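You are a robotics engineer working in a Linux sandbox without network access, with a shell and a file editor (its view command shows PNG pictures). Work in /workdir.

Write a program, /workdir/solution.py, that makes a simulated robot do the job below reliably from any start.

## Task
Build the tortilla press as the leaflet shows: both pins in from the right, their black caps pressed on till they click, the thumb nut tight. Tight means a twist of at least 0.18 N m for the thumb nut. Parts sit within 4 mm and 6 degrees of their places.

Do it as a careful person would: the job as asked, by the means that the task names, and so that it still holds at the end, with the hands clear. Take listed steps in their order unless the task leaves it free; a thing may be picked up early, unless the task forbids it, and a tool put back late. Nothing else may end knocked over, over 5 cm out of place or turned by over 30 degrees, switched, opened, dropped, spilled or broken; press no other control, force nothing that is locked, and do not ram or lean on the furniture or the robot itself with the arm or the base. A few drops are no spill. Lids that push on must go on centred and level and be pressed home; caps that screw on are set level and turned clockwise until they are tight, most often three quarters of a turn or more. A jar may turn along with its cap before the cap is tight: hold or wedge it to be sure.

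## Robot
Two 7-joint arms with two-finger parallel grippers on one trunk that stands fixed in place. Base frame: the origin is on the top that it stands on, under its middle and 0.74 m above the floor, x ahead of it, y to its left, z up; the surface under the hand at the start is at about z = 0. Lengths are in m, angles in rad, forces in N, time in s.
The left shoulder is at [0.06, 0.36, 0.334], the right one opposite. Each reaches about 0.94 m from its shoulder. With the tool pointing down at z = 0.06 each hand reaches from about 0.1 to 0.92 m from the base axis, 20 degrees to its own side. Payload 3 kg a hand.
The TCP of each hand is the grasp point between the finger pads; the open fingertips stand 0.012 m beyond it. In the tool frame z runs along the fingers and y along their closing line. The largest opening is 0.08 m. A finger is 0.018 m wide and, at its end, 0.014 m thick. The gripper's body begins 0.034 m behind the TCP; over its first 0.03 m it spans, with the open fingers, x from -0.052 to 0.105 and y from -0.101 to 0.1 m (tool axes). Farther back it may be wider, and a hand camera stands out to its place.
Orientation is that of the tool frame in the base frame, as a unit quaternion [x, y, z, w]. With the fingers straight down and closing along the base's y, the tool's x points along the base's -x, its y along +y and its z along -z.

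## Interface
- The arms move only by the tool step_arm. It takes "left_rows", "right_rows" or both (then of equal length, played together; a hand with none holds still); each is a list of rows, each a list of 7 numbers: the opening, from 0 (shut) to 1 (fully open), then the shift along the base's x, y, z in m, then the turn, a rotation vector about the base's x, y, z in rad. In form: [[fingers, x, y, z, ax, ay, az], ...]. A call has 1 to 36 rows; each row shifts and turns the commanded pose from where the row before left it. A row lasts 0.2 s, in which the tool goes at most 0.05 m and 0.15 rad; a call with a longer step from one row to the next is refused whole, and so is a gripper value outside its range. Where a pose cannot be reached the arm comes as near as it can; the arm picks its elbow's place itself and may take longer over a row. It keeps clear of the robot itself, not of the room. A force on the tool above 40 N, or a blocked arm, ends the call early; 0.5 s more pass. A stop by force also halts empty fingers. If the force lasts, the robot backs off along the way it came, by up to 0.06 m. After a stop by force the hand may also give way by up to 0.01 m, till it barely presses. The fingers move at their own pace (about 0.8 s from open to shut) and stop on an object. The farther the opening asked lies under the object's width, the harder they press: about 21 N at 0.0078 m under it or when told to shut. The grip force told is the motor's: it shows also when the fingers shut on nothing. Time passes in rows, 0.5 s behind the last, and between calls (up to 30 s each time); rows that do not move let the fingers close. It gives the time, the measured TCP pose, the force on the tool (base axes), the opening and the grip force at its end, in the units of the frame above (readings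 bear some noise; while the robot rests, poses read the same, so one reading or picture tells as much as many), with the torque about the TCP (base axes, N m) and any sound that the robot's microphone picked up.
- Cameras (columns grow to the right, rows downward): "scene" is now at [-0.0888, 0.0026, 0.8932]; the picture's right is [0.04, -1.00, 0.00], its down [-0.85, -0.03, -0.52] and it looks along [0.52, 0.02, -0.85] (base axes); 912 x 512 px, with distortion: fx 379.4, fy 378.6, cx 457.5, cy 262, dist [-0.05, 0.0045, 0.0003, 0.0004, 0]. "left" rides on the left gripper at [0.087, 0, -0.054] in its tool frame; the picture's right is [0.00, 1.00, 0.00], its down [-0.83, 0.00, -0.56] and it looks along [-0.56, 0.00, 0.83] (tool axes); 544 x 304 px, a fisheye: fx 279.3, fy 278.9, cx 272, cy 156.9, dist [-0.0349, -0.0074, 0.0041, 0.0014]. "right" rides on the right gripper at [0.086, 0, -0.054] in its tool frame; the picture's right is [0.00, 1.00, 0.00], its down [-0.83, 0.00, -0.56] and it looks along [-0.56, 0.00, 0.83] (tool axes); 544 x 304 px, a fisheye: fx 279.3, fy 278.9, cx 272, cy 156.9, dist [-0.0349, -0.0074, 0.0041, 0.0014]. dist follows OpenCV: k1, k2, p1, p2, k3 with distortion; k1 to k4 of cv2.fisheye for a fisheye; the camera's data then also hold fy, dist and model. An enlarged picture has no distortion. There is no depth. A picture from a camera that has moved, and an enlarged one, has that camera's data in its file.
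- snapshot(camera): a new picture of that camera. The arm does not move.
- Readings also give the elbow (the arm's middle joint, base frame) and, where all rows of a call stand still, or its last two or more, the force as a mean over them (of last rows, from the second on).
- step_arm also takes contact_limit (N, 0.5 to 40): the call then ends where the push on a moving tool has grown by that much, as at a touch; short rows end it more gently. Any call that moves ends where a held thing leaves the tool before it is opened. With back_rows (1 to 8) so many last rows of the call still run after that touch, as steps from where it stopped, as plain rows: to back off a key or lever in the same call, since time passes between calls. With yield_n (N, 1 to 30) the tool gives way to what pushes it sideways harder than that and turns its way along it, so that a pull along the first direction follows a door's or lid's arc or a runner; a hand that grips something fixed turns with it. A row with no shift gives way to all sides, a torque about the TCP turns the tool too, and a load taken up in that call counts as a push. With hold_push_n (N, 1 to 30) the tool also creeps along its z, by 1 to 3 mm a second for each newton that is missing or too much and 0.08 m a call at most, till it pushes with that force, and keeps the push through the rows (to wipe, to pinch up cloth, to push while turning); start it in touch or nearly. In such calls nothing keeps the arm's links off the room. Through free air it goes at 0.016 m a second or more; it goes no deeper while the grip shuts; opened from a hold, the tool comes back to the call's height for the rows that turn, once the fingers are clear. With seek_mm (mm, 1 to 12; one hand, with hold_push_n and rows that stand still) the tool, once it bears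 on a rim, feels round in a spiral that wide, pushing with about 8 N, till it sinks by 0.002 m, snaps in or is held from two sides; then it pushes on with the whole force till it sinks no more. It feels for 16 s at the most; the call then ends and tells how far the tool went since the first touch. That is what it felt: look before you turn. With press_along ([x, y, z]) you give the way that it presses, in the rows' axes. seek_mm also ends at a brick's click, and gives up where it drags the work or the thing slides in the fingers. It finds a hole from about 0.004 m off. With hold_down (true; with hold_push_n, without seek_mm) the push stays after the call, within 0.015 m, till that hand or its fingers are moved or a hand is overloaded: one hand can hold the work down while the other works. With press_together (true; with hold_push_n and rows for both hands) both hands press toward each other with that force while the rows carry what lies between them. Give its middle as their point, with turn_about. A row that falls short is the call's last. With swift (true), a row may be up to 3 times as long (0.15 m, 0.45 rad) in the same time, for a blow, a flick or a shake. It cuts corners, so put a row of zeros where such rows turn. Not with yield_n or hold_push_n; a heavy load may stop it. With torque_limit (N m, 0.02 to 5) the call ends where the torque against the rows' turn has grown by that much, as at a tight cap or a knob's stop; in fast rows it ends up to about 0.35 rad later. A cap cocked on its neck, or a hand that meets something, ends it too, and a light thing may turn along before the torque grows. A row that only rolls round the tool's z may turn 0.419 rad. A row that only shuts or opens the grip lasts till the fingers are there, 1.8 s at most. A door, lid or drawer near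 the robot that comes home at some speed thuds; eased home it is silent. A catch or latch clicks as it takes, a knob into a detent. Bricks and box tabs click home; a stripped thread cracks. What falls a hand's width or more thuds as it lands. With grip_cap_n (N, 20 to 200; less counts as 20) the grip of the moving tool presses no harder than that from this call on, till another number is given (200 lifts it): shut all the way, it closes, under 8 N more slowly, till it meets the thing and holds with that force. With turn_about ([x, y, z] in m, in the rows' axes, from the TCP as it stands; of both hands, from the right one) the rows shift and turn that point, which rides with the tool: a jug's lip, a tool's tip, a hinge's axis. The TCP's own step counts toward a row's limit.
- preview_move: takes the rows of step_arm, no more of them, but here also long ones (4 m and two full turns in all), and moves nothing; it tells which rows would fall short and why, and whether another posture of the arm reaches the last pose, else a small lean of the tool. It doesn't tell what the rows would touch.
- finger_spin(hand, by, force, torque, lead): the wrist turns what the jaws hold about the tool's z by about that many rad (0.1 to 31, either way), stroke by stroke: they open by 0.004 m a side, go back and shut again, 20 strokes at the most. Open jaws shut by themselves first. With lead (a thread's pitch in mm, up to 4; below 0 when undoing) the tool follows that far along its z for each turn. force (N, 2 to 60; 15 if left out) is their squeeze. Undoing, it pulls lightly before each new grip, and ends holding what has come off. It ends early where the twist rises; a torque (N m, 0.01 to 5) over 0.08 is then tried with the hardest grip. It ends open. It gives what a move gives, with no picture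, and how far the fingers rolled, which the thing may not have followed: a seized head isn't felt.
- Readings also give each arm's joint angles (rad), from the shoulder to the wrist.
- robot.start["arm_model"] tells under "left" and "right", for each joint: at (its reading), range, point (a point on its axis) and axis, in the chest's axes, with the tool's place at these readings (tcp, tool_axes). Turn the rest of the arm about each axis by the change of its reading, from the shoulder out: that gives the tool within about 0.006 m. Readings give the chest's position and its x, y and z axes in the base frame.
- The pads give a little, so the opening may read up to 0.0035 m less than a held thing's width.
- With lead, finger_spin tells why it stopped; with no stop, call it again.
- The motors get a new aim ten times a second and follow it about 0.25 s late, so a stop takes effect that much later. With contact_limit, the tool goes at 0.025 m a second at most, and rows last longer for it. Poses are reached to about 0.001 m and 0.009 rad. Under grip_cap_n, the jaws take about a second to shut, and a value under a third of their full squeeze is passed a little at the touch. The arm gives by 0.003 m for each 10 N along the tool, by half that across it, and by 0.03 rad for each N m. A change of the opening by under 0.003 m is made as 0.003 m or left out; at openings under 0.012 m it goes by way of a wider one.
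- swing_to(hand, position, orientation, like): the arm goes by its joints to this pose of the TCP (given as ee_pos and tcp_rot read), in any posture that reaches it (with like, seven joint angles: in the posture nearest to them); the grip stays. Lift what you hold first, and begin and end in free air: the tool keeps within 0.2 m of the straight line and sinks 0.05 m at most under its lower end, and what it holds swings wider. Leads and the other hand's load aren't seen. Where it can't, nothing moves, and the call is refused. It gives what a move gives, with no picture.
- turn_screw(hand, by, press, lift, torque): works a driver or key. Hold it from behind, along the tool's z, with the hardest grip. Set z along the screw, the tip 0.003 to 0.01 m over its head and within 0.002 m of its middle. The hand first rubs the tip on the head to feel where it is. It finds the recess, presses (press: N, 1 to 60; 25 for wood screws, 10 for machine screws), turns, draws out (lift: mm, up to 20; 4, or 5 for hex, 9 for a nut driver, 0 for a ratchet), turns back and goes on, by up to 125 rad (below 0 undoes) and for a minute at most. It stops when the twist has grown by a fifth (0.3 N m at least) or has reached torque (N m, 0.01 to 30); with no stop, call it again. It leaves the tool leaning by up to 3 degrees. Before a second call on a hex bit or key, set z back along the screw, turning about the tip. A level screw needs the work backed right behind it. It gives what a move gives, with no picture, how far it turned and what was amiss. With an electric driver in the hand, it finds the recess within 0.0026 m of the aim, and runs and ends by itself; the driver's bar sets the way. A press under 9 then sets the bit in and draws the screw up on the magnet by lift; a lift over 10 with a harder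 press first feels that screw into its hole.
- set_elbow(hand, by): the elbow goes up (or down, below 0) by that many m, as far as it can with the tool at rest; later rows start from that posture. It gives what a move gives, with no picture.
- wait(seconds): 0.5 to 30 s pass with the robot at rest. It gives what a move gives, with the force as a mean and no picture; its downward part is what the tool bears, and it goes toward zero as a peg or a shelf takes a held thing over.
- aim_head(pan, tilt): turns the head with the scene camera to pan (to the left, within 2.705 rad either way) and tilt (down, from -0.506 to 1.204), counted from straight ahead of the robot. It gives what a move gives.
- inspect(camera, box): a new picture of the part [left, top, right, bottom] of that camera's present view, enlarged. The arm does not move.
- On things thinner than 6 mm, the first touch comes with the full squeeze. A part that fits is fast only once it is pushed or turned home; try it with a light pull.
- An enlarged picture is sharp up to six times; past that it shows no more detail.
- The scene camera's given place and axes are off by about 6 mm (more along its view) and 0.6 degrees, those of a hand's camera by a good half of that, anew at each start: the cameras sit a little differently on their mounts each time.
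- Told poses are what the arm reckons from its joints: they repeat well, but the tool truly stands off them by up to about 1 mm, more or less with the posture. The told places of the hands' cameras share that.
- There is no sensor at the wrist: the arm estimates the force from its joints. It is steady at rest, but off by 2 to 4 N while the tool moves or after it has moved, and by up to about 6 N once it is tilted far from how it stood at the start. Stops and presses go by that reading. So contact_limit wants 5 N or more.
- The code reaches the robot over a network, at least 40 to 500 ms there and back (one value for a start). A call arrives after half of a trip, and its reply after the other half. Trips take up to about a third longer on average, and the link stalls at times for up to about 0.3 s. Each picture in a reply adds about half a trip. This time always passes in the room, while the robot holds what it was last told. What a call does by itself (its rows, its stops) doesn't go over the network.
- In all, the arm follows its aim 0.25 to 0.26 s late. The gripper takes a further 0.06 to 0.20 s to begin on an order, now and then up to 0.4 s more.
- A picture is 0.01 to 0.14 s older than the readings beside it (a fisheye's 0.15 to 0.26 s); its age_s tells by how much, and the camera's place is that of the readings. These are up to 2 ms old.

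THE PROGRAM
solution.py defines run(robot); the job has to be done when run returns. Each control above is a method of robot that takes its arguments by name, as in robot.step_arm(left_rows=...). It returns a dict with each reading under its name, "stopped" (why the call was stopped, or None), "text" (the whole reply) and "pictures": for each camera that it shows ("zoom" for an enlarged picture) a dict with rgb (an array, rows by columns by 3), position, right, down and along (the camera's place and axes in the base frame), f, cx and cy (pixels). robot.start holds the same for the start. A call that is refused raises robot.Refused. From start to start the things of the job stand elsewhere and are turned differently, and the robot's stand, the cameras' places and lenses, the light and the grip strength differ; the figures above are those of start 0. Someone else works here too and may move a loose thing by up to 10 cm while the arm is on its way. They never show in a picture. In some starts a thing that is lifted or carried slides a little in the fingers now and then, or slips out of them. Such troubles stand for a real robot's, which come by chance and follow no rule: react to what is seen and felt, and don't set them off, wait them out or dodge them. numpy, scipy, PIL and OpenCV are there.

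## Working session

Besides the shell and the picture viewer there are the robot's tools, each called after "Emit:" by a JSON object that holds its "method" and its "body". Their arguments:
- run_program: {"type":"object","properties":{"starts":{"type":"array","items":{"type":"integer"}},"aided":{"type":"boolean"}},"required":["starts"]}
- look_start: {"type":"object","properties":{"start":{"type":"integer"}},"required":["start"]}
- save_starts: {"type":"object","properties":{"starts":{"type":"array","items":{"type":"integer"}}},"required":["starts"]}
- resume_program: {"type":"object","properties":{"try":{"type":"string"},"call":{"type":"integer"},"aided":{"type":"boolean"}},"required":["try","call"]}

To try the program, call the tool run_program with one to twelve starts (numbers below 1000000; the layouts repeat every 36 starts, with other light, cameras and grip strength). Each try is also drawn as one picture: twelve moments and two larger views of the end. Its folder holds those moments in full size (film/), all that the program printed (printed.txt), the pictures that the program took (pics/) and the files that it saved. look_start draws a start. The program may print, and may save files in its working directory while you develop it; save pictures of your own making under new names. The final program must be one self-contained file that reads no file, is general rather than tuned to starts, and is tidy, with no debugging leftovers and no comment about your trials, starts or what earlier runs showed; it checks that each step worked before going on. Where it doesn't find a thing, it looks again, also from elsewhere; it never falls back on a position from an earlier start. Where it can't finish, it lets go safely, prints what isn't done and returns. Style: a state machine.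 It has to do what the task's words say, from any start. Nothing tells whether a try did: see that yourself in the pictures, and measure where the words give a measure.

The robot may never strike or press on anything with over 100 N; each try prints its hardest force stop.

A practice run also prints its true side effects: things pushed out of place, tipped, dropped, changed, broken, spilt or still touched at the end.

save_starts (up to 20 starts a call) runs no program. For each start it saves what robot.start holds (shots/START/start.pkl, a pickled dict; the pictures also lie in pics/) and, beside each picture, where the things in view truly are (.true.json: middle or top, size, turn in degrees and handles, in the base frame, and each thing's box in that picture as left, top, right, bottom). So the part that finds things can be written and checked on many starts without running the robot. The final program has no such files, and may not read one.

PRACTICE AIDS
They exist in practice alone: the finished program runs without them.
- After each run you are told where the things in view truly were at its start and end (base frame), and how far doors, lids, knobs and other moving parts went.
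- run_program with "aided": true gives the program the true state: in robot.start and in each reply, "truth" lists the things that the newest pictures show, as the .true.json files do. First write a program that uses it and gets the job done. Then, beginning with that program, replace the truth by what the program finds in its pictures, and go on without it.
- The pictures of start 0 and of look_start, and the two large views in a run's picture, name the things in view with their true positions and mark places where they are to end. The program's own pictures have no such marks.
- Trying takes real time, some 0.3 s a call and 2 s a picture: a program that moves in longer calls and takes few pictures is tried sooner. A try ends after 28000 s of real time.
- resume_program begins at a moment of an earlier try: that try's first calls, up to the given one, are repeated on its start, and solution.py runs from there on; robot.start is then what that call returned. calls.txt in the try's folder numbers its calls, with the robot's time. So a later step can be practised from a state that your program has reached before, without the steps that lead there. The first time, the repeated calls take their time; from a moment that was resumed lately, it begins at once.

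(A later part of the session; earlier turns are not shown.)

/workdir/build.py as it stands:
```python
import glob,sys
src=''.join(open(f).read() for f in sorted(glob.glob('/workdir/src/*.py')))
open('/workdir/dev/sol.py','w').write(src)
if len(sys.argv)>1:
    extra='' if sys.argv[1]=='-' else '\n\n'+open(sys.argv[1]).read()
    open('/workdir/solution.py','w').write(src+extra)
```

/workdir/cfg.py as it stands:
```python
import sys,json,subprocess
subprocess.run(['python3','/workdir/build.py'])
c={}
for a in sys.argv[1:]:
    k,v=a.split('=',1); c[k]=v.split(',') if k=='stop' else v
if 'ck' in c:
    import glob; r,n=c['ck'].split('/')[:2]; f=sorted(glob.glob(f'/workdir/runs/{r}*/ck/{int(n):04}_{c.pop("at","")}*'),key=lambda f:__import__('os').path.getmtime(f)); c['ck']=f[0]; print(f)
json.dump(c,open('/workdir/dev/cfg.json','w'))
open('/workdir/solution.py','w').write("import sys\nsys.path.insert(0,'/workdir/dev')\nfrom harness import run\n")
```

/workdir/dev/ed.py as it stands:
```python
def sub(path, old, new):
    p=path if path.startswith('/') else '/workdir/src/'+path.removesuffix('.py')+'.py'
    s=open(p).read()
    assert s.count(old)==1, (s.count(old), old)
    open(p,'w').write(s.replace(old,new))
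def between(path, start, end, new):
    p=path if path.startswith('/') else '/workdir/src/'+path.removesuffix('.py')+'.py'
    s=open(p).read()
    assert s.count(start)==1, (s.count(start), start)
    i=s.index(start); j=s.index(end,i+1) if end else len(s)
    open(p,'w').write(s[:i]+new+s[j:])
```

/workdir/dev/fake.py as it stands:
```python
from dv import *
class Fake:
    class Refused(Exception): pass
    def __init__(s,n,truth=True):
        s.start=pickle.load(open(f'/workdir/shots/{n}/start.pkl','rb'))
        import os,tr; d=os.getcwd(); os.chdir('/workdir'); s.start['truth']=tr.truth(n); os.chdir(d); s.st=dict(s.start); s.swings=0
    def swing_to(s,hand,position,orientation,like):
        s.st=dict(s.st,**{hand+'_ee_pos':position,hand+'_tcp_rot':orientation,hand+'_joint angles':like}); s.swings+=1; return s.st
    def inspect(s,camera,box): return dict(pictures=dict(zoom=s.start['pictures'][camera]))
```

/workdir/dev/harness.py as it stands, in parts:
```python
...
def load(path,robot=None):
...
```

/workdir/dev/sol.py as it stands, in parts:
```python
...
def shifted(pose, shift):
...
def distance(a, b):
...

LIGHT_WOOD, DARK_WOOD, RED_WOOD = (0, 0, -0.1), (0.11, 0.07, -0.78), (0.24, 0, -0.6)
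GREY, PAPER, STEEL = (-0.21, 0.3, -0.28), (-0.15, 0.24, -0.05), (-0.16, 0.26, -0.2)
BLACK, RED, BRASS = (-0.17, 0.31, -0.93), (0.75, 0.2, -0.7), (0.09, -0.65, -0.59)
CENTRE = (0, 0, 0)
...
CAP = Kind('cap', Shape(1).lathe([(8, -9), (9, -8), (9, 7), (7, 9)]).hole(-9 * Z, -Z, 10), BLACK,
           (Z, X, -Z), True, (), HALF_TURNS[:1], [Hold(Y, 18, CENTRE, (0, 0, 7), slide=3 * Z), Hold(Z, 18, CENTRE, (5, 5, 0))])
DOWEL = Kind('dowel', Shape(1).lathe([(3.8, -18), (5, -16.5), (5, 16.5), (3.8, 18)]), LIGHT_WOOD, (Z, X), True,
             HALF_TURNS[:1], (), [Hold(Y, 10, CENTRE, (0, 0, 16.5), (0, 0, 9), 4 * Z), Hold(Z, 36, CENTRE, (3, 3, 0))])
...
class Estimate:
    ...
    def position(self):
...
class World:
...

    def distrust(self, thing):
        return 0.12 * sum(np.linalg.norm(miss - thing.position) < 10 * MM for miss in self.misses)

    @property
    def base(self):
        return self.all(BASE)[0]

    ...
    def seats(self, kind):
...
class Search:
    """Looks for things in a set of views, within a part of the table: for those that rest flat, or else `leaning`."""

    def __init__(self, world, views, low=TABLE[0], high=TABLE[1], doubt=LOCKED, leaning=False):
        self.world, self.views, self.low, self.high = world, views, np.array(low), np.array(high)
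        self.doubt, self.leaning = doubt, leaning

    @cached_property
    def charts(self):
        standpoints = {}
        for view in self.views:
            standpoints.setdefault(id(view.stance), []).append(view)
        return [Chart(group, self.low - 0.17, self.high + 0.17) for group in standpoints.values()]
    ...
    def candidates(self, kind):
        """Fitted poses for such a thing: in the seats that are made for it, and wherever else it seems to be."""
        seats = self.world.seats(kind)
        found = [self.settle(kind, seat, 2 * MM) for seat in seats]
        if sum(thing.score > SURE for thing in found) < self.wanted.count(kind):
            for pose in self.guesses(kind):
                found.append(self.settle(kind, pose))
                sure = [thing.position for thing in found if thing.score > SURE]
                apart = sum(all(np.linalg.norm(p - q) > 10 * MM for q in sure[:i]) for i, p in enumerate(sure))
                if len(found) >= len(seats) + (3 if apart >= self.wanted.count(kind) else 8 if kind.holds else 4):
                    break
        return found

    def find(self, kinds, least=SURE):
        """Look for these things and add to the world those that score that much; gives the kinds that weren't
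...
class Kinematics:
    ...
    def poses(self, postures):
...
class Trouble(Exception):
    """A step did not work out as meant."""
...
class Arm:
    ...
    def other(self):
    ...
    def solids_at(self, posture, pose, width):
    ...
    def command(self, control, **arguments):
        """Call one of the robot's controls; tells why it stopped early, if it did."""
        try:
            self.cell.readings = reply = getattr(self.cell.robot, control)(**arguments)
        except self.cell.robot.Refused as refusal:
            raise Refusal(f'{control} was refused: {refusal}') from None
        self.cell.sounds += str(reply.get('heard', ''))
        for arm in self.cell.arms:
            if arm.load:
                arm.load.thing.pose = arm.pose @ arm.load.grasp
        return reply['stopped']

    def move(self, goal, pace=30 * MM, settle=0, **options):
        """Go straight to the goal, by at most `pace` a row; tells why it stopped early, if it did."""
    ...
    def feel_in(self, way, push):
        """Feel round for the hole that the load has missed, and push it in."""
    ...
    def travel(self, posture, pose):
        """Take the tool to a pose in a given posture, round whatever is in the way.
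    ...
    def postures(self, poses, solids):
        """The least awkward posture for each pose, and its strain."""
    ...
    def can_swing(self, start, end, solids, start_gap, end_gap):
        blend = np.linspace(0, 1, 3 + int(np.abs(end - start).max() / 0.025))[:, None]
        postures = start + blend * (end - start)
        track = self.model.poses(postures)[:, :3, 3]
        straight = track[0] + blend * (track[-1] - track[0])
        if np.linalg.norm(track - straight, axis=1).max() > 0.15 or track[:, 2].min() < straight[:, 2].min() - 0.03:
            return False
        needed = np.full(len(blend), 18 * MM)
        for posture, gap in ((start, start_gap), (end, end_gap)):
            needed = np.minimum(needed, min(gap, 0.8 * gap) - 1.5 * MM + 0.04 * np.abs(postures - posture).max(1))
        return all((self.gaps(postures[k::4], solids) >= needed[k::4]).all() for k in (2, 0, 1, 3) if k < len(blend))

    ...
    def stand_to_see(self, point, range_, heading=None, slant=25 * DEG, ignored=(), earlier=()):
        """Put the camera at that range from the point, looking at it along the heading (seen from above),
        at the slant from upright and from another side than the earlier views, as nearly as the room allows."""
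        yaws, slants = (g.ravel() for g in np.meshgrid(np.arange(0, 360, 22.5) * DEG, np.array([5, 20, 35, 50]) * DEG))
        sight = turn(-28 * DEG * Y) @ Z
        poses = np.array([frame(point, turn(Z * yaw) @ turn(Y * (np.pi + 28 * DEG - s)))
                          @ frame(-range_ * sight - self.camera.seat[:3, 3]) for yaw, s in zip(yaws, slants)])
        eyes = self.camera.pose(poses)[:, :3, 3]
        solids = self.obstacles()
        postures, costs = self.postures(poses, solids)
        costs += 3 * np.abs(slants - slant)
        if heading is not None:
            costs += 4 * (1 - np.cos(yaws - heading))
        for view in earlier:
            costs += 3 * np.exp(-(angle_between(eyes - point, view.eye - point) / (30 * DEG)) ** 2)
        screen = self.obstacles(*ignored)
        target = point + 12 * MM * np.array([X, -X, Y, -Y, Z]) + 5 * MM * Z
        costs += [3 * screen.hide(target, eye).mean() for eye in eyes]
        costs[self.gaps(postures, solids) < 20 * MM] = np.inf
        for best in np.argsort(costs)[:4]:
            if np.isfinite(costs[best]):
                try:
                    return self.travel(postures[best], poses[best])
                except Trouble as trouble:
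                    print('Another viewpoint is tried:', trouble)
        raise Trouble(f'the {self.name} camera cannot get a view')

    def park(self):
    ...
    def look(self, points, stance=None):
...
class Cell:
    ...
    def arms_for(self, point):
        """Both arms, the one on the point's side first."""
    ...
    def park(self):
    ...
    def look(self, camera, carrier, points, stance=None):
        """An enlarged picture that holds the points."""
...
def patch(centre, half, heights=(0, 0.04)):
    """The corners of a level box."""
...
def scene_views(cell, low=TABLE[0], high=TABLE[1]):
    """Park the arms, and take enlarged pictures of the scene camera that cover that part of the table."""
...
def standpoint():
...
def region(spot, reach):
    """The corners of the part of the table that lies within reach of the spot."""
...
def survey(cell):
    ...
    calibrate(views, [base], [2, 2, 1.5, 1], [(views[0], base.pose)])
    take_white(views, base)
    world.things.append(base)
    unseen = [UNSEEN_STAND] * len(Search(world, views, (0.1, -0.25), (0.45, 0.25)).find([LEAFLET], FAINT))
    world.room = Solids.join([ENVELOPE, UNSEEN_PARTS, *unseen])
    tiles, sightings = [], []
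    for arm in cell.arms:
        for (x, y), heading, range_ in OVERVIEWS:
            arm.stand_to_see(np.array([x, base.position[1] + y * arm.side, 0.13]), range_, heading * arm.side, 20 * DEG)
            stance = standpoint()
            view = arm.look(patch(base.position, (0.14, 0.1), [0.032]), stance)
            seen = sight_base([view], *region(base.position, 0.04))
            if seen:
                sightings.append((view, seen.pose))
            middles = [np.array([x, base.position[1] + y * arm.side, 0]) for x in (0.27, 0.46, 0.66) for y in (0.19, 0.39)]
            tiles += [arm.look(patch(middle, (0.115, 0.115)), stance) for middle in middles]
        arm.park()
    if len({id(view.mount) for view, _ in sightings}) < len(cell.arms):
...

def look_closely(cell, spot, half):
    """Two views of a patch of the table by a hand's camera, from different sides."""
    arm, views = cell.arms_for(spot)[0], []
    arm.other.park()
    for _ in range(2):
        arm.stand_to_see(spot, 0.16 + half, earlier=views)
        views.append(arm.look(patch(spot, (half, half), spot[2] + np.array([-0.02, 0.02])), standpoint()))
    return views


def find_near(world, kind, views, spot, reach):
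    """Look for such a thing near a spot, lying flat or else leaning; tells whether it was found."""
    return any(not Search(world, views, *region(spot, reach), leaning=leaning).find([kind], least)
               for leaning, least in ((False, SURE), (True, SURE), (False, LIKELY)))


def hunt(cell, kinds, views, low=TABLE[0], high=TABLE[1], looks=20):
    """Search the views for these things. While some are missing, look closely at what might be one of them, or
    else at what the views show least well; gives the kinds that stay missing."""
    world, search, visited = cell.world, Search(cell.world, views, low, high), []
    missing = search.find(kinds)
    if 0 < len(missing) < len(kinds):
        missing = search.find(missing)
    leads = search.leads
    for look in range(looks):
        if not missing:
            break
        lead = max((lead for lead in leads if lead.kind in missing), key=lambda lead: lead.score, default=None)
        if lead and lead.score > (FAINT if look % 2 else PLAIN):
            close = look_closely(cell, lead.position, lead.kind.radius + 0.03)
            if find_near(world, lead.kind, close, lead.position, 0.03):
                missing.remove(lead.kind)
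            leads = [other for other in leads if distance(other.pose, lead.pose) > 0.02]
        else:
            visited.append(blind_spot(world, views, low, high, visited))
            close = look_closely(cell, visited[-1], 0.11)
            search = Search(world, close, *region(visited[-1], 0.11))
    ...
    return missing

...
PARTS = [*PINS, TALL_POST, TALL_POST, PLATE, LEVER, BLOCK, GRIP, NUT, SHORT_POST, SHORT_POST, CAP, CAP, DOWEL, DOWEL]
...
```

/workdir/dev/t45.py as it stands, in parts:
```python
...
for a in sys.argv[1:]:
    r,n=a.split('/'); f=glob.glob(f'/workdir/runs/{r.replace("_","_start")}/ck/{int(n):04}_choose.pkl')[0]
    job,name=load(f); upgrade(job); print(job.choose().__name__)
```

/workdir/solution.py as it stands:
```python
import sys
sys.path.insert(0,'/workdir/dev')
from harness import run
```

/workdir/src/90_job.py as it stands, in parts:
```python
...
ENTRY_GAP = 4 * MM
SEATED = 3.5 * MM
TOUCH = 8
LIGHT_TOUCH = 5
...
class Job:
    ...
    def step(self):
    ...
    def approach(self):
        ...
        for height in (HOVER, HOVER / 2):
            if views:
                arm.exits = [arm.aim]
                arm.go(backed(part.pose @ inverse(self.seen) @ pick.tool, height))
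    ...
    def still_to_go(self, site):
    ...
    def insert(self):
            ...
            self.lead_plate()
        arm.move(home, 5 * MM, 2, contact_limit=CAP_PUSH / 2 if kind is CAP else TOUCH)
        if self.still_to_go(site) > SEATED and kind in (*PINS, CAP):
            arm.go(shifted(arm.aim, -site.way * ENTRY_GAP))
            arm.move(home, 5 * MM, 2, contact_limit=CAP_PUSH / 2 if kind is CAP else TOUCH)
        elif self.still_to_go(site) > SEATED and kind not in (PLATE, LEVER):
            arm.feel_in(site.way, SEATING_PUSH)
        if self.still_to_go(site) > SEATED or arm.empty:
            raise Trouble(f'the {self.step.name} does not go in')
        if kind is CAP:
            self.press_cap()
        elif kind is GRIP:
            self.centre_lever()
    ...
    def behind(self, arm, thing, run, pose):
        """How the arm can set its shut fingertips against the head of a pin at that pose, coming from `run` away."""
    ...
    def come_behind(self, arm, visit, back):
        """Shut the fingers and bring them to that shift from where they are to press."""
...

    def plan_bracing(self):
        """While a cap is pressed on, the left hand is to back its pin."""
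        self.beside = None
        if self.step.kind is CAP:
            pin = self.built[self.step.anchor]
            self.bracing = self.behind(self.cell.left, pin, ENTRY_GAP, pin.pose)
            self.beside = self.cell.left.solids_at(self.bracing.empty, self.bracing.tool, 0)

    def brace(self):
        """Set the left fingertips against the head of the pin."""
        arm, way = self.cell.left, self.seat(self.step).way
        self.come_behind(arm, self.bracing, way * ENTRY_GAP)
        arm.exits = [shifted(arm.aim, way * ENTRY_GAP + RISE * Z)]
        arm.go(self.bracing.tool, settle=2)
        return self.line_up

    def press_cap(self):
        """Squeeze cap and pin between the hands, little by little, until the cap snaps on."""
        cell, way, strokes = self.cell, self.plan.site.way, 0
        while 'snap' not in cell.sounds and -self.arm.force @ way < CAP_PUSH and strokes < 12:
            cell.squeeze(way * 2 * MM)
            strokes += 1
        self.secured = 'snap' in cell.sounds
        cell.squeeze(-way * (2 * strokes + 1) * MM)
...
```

```bash
cd /workdir/dev; cat > /tmp/e.py <<'E'
import sys; sys.path.insert(0,'/workdir/dev')
from ed import *
sub('20_parts','''LIGHT_WOOD, DARK_WOOD, RED_WOOD = (0, 0, -0.1), (0.11, 0.07, -0.78), (0.24, 0, -0.6)''',
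'''LIGHT_WOOD, SHADED_WOOD = (0, 0, -0.2), (0, -0.02, -0.45)
DARK_WOOD, RED_WOOD = (0.12, 0.06, -0.83), (0.24, -0.02, -0.6)''')
sub('20_parts','''(3.8, 18)]), LIGHT_WOOD,''','''(3.8, 18)]), SHADED_WOOD,''')
sub('20_parts','''(-0.17, 0.31, -0.93), (0.75, 0.2, -0.7), (0.09, -0.65, -0.59)''','''(-0.16, 0.3, -0.98), (0.75, 0.2, -0.8), (0.09, -0.65, -0.7)''')
sub('35_world','''    def distrust(self, thing):
        return 0.12 * sum(np.linalg.norm(miss - thing.position) < 10 * MM for miss in self.misses)
''','''    def distrust(self, thing):
        """A demerit for a thing at a place where it was missed before, or at a socket that is made for others."""
        sockets = [seat[:2, 3] for kind in (SHORT_POST, DOWEL) if not self.seats(thing.kind) for seat in self.seats(kind)]
        return 0.12 * (sum(np.linalg.norm(miss - thing.position) < 10 * MM for miss in self.misses)
                       + sum(np.linalg.norm(socket - thing.position[:2]) < 8 * MM for socket in sockets))
''')
sub('60_motion','''at the slant from upright and from another side than the earlier views, as nearly as the room allows."""''',
'''at the slant from upright and from another side than the earlier views, as nearly as the room allows;
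        tells whether there was a way."""''')
sub('60_motion','''                    return self.travel(postures[best], poses[best])
''','''                    self.travel(postures[best], poses[best])
                    return True
''')
sub('60_motion','''        raise Trouble(f'the {self.name} camera cannot get a view')
''','''        return False
''')
sub('60_motion','''                arm.load.thing.pose = arm.pose @ arm.load.grasp
''','''                arm.load.thing.pose = arm.pose @ arm.load.grasp
        if reply['stopped']:
            self.other.aim = self.other.pose
''')
sub('80_survey','''            arm.stand_to_see(np.array([x, base.position[1] + y * arm.side, 0.13]), range_, heading * arm.side, 20 * DEG)
''','''            spot = np.array([x, base.position[1] + y * arm.side, 0.13])
            if not arm.stand_to_see(spot, range_, heading * arm.side, 20 * DEG):
                continue
''')
between('80_survey','def look_closely','def hunt','''def look_closely(cell, spot, half):
    """Two views of a patch of the table by a hand's camera, from different sides; failing that, the scene camera's."""
    arm, views = cell.arms_for(spot)[0], []
    arm.other.park()
    for _ in range(2):
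        if any(arm.stand_to_see(spot, range_, earlier=views) for range_ in (0.16 + half, 0.15, 0.34)):
            views.append(arm.look(patch(spot, (half, half), spot[2] + np.array([-0.02, 0.02])), standpoint()))
    return views or scene_views(cell, spot[:2] - half, spot[:2] + half)


def find_near(world, kind, views, spot, reach, tips=()):
    """Look for such a thing near a spot, lying flat or else leaning; tells whether it was found."""
    return any(not Search(world, views, *region(spot, reach), leaning=leaning, tips=tips).find([kind], least)
               for leaning, least in ((False, SURE), (True, SURE), (False, LIKELY)))


''')
sub('80_survey','''lead.position, 0.03):''','''lead.position, 0.03, [lead.pose]):''')
sub('40_find','''for those that rest flat, or else `leaning`."""

    def __init__(self, world, views, low=TABLE[0], high=TABLE[1], doubt=LOCKED, leaning=False):''','''for those that rest flat, or else `leaning`.
    `tips` are poses that are tried in any case."""

    def __init__(self, world, views, low=TABLE[0], high=TABLE[1], doubt=LOCKED, leaning=False, tips=()):''')
sub('40_find','''self.doubt, self.leaning = doubt, leaning''','''self.doubt, self.leaning, self.tips = doubt, leaning, tips''')
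sub('40_find','''        seats = self.world.seats(kind)
        found = [self''','''        seats = [*self.world.seats(kind), *self.tips]
        found = [self''')
# insertion and bracing
sub('90_job','''        arm.move(home, 5 * MM, 2, contact_limit=CAP_PUSH / 2 if kind is CAP else TOUCH)
        if self.still_to_go(site) > SEATED and kind in (*PINS, CAP):
            arm.go(shifted(arm.aim, -site.way * ENTRY_GAP))
            arm.move(home, 5 * MM, 2, contact_limit=CAP_PUSH / 2 if kind is CAP else TOUCH)
        elif self.still_to_go(site) > SEATED and kind not in (PLATE, LEVER):
            arm.feel_in(site.way, SEATING_PUSH)
''','''        arm.move(home, 5 * MM, 2, contact_limit=CAP_PUSH / 2 if kind is CAP else TOUCH)
        if self.still_to_go(site) > SEATED and kind in (*PINS, CAP):
            arm.go(shifted(arm.aim, -site.way * ENTRY_GAP))
            if kind is CAP:
                self.back_pin()
            arm.move(home, 5 * MM, 2, contact_limit=CAP_PUSH / 2 if kind is CAP else TOUCH)
        elif self.still_to_go(site) > SEATED and kind not in (PLATE, LEVER):
            arm.move(home, 2.5 * MM, 2, contact_limit=SEATING_PUSH)
            if self.still_to_go(site) > SEATED:
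                arm.feel_in(site.way, SEATING_PUSH)
''')
between('90_job','    def plan_bracing','    def press_cap','''    def plan_bracing(self):
        """While a cap is pressed on, the left hand is to back its pin."""
        self.beside = None
        if self.step.kind is CAP:
            seat = self.seat(STEPS_BY_NAME[self.step.anchor])
            self.bracing = self.behind(self.cell.left, self.built[self.step.anchor], BRACING_RUN, seat.pose)
            self.beside = self.cell.left.solids_at(self.bracing.empty, self.bracing.tool, 0)

    def brace(self):
        arm, way = self.cell.left, self.seat(self.step).way
        self.come_behind(arm, self.bracing, way * BRACING_RUN)
        arm.exits.insert(0, arm.aim)
        self.back_pin()
        return self.line_up

    def back_pin(self):
        """Set the left fingertips against the head of the pin, pushing it home if it has come out."""
        arm = self.cell.left
        arm.move(self.bracing.tool, 5 * MM, 2, contact_limit=TOUCH)
        if distance(arm.pose, self.bracing.tool) > SEATED:
            raise Trouble(f'the {self.step.anchor} cannot be pushed home')

''')
sub('90_job','''SEATED = 3.5 * MM
''','''BRACING_RUN = 18 * MM
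SEATED = 3.5 * MM
''')
sub('90_job','''            if views:
                arm.stand_to_see(part.position, 0.17''','''            if views:
                arm.stand_to_see(part.position, 0.17''')
E
python3 /tmp/e.py && cd .. && python3 cfg.py keep=1 maxt=6 && cd dev && (python3 reg.py 034_6 034_27 032_0 034_1 > /tmp/r1.txt & python3 reg.py 034_8 034_14 034_30 032_4 032_13 >/tmp/r2.txt; wait; cat /tmp/r1.txt /tmp/r2.txt); python3 t55.py | head -4
```

```text
[] [] 034_6 ['long pin', 'short pin', 'tall post', 'tall post', 'plate', 'lever', 'block', 'red grip', 'thumb nut', 'short post', 'short post', 'cap', 'cap', 'dowel', 'dowel'] ['long pin', 'short pin', 'tall post', 'tall post', 'plate', 'lever', 'block', 'red grip', 'thumb nut', 'short post', 'short post', 'cap', 'cap', 'dowel', 'dowel'] [('dowel', 0.44), ('long pin', 0.46), ('dowel', 0.61)] 129 [180. 480.  15.]
[] [] 034_27 ['long pin', 'short pin', 'tall post', 'tall post', 'plate', 'lever', 'block', 'red grip', 'thumb nut', 'short post', 'short post', 'cap', 'cap', 'dowel', 'dowel'] ['long pin', 'short pin', 'tall post', 'tall post', 'plate', 'lever', 'block', 'red grip', 'thumb nut', 'short post', 'short post', 'cap', 'cap', 'dowel', 'dowel'] [('block', 0.5), ('block', 0.63), ('dowel', 0.67)] 140 [200. 480.  15.]
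[] [] 032_0 [] [] [] 52 [180. 480.  15.]
[] [] 034_1 [] [] [] 56 [200. 480.  15.]
[] [] 034_8 ['long pin', 'short pin', 'tall post', 'tall post', 'plate', 'lever', 'block', 'red grip', 'thumb nut', 'short post', 'short post', 'cap', 'cap', 'dowel', 'dowel'] ['long pin', 'short pin', 'tall post', 'tall post', 'plate', 'lever', 'block', 'red grip', 'thumb nut', 'short post', 'short post', 'cap', 'cap', 'dowel', 'dowel'] [('cap', 0.48), ('short post', 0.51), ('short post', 0.6)] 124 [180. 480.  15.]
[] [] 034_14 [] [] [] 54 [200. 480.  15.]
[] [] 034_30 ['long pin', 'short pin', 'tall post', 'tall post', 'plate', 'lever', 'block', 'red grip', 'thumb nut', 'short post', 'short post', 'cap', 'cap', 'dowel', 'dowel'] ['long pin', 'short pin', 'tall post', 'tall post', 'plate', 'lever', 'block', 'red grip', 'thumb nut', 'short post', 'short post', 'cap', 'cap', 'dowel', 'dowel'] [('cap', 0.47), ('long pin', 0.5), ('dowel', 0.66)] 137 [200. 480.  15.]
[] [] 032_4 [] [] [] 55 [200. 480.  15.]
[] [] 032_13 [] [] [] 49 [200. 480.  15.]
0059 0.7216265592587291 [215.2 263.8  21.5] [-0.02  0.    1.  ]
   [380.  265.1 163.3] [0.75 0.45 1.  ] [ 0.04 -0.07 -0.87]
   [380.  265.1 163.3] [0.76 0.46 1.  ] [ 0.04 -0.07 -0.85]
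[(array([210.5, 264.3,  18. ]), array([0., 0., 1.])), (array([196.4, 263.3,   4.8]), array([-1. , -0.1,  0. ])), (array([187.4, 264.3,   4.8]), array([-1.,  0.,  0.])), (array([218.5, 264.3,  24. ]), array([0., 0., 1.])), (array([228.6, 253.3,  10.8]), array([-0., -1.,  0.])), (array([211.5, 255.3,  18. ]), array([0., 0., 1.])), (array([232.6, 271.4,  24. ]), array([0., 0., 1.])), (array([232.6, 264.3,  24. ]), array([0., 0., 1.]))]
```

```bash
cd /workdir/dev; cat > reg.py <<'E'
"""offline regression of the search on stored survey views"""
import sys,glob; from harness import *
for r in sys.argv[1:]:
    d='/workdir/runs/'+r.replace('_','_start')
    w,views,low,high,kinds,n=load(sorted(glob.glob(d+'/fits/005*_find.pkl'))[0]); w.things=[t for t in w.things if not t.kind.holds]
    s=Search(w,views); t=time.time(); m=s.find(PARTS); print(r,[k.name for k in m],end=' '); m=m and s.find(m)
    print([k.name for k in m],[(l.kind.name,round(float(l.score),2)) for l in s.leads[-3:]],round(time.time()-t),'low',[(t.kind.name,round(float(t.score),2),*mm(t.position).round().astype(int).tolist()) for t in w.things if t.kind in(DOWEL,CAP)])
E
(python3 reg.py 034_6 034_27 > /tmp/r1.txt & python3 reg.py 034_8 034_30 >/tmp/r2.txt; wait; cat /tmp/r1.txt /tmp/r2.txt); cat t33.py | head -40
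```

```text
034_6 ['dowel'] ['dowel'] [('dowel', 0.43), ('dowel', 0.44), ('dowel', 0.61)] 63 low [('cap', 0.89, 618, -207, 15), ('cap', 0.86, 636, -156, 15), ('dowel', 0.87, 366, 286, 24)]
034_27 ['block', 'dowel'] ['block', 'dowel'] [('block', 0.5), ('block', 0.63), ('dowel', 0.67)] 66 low [('cap', 0.88, 675, -311, 9), ('cap', 0.69, 650, -228, 15), ('dowel', 0.87, 406, 163, 24)]
034_8 ['short post'] ['short post'] [('short post', 0.45), ('short post', 0.51), ('short post', 0.6)] 63 low [('cap', 0.87, 610, -304, 16), ('cap', 0.88, 675, -195, 9), ('dowel', 0.89, 398, 269, 25), ('dowel', 0.83, 264, 271, 18)]
034_30 ['dowel'] ['dowel'] [('dowel', 0.46), ('dowel', 0.46), ('dowel', 0.66)] 62 low [('cap', 0.89, 596, -336, 16), ('cap', 0.89, 602, -291, 16), ('dowel', 0.89, 353, 163, 24)]
"""planning bench on stored worlds"""
from data import *
from fake import Fake
import sol
tilt=lambda v:int(np.degrees(np.arccos(np.clip(-v.tool[2,2],-1,1))))
def sh(p): return p and f'{p.arm.name} {p.cost:.1f} g {p.grasp.cost:.1f} pick {p.pick.cost:.1f}/{tilt(p.pick)} place {p.place.cost:.1f}/{tilt(p.place)}'
for s in map(int,sys.argv[1:]):
    job=Job(Fake(s)); cell=job.cell; w0=load_world(f'worlds/{s}.pkl'); w=job.world; w.room,w.things=w0.room,w0.things
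    for a in cell.arms:
        a.cell.readings=dict(a.cell.readings,**{a.name+'_ee_pos':a.berth[:3,3],a.name+'_joint angles':a.berth_posture})
    T=time.time(); print('start',s)
    for th in w.things:
        if th.kind.holds: th.pose=w.at_rest(th,3*MM)
    for step in STEPS:
        if not job.loose(): print(step.name,'missing'); job.part=Thing(step.kind,np.eye(4)); w.things.append(job.part)
        else:
          for leg in range(4):
            t=time.time(); st=job.choose().__name__; th=job.part; p=job.plan if st=='approach' else None
            if not p or p.cost>4.5 or leg or not job.direct or time.time()-t>10: print(f' {step.name:11}',leg,(th.position*1000).round(),th.pose[:3,2].round(2),f'{time.time()-t:.1f}s',sh(p))
            if not p: r=plan_drag(cell,th); print('   drag',r and (r[0].name,round(r[1].cost,1),(r[2]*1e3).round()))
            if not p or job.direct: break
            th.pose=p.site.pose
        job.part.pose=w.base.pose@step.seat; job.tick_off()
    print(' total',round(time.time()-T))
```

```bash
cd /workdir && ls && cat solution.py | head -20 && wc -l src/*.py && cat cfg.py
```

```text
build.py
cfg.py
dev
exp
lg.sh
mont.py
ov.py
pics
runs
shots
solution.py
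src
start0
tr.py
v
import sys
sys.path.insert(0,'/workdir/dev')
from harness import run
   328 src/10_geometry.py
   237 src/20_parts.py
   191 src/30_fit.py
    74 src/35_world.py
   380 src/40_find.py
   111 src/50_arm.py
   379 src/60_motion.py
   354 src/70_grasps.py
   174 src/80_survey.py
   131 src/85_sight.py
   548 src/90_job.py
  2907 total
import sys,json,subprocess
subprocess.run(['python3','/workdir/build.py'])
c={}
for a in sys.argv[1:]:
    k,v=a.split('=',1); c[k]=v.split(',') if k=='stop' else v
if 'ck' in c:
    import glob; r,n=c['ck'].split('/')[:2]; f=sorted(glob.glob(f'/workdir/runs/{r}*/ck/{int(n):04}_{c.pop("at","")}*'),key=lambda f:__import__('os').path.getmtime(f)); c['ck']=f[0]; print(f)
json.dump(c,open('/workdir/dev/cfg.json','w'))
open('/workdir/solution.py','w').write("import sys\nsys.path.insert(0,'/workdir/dev')\nfrom harness import run\n")
```

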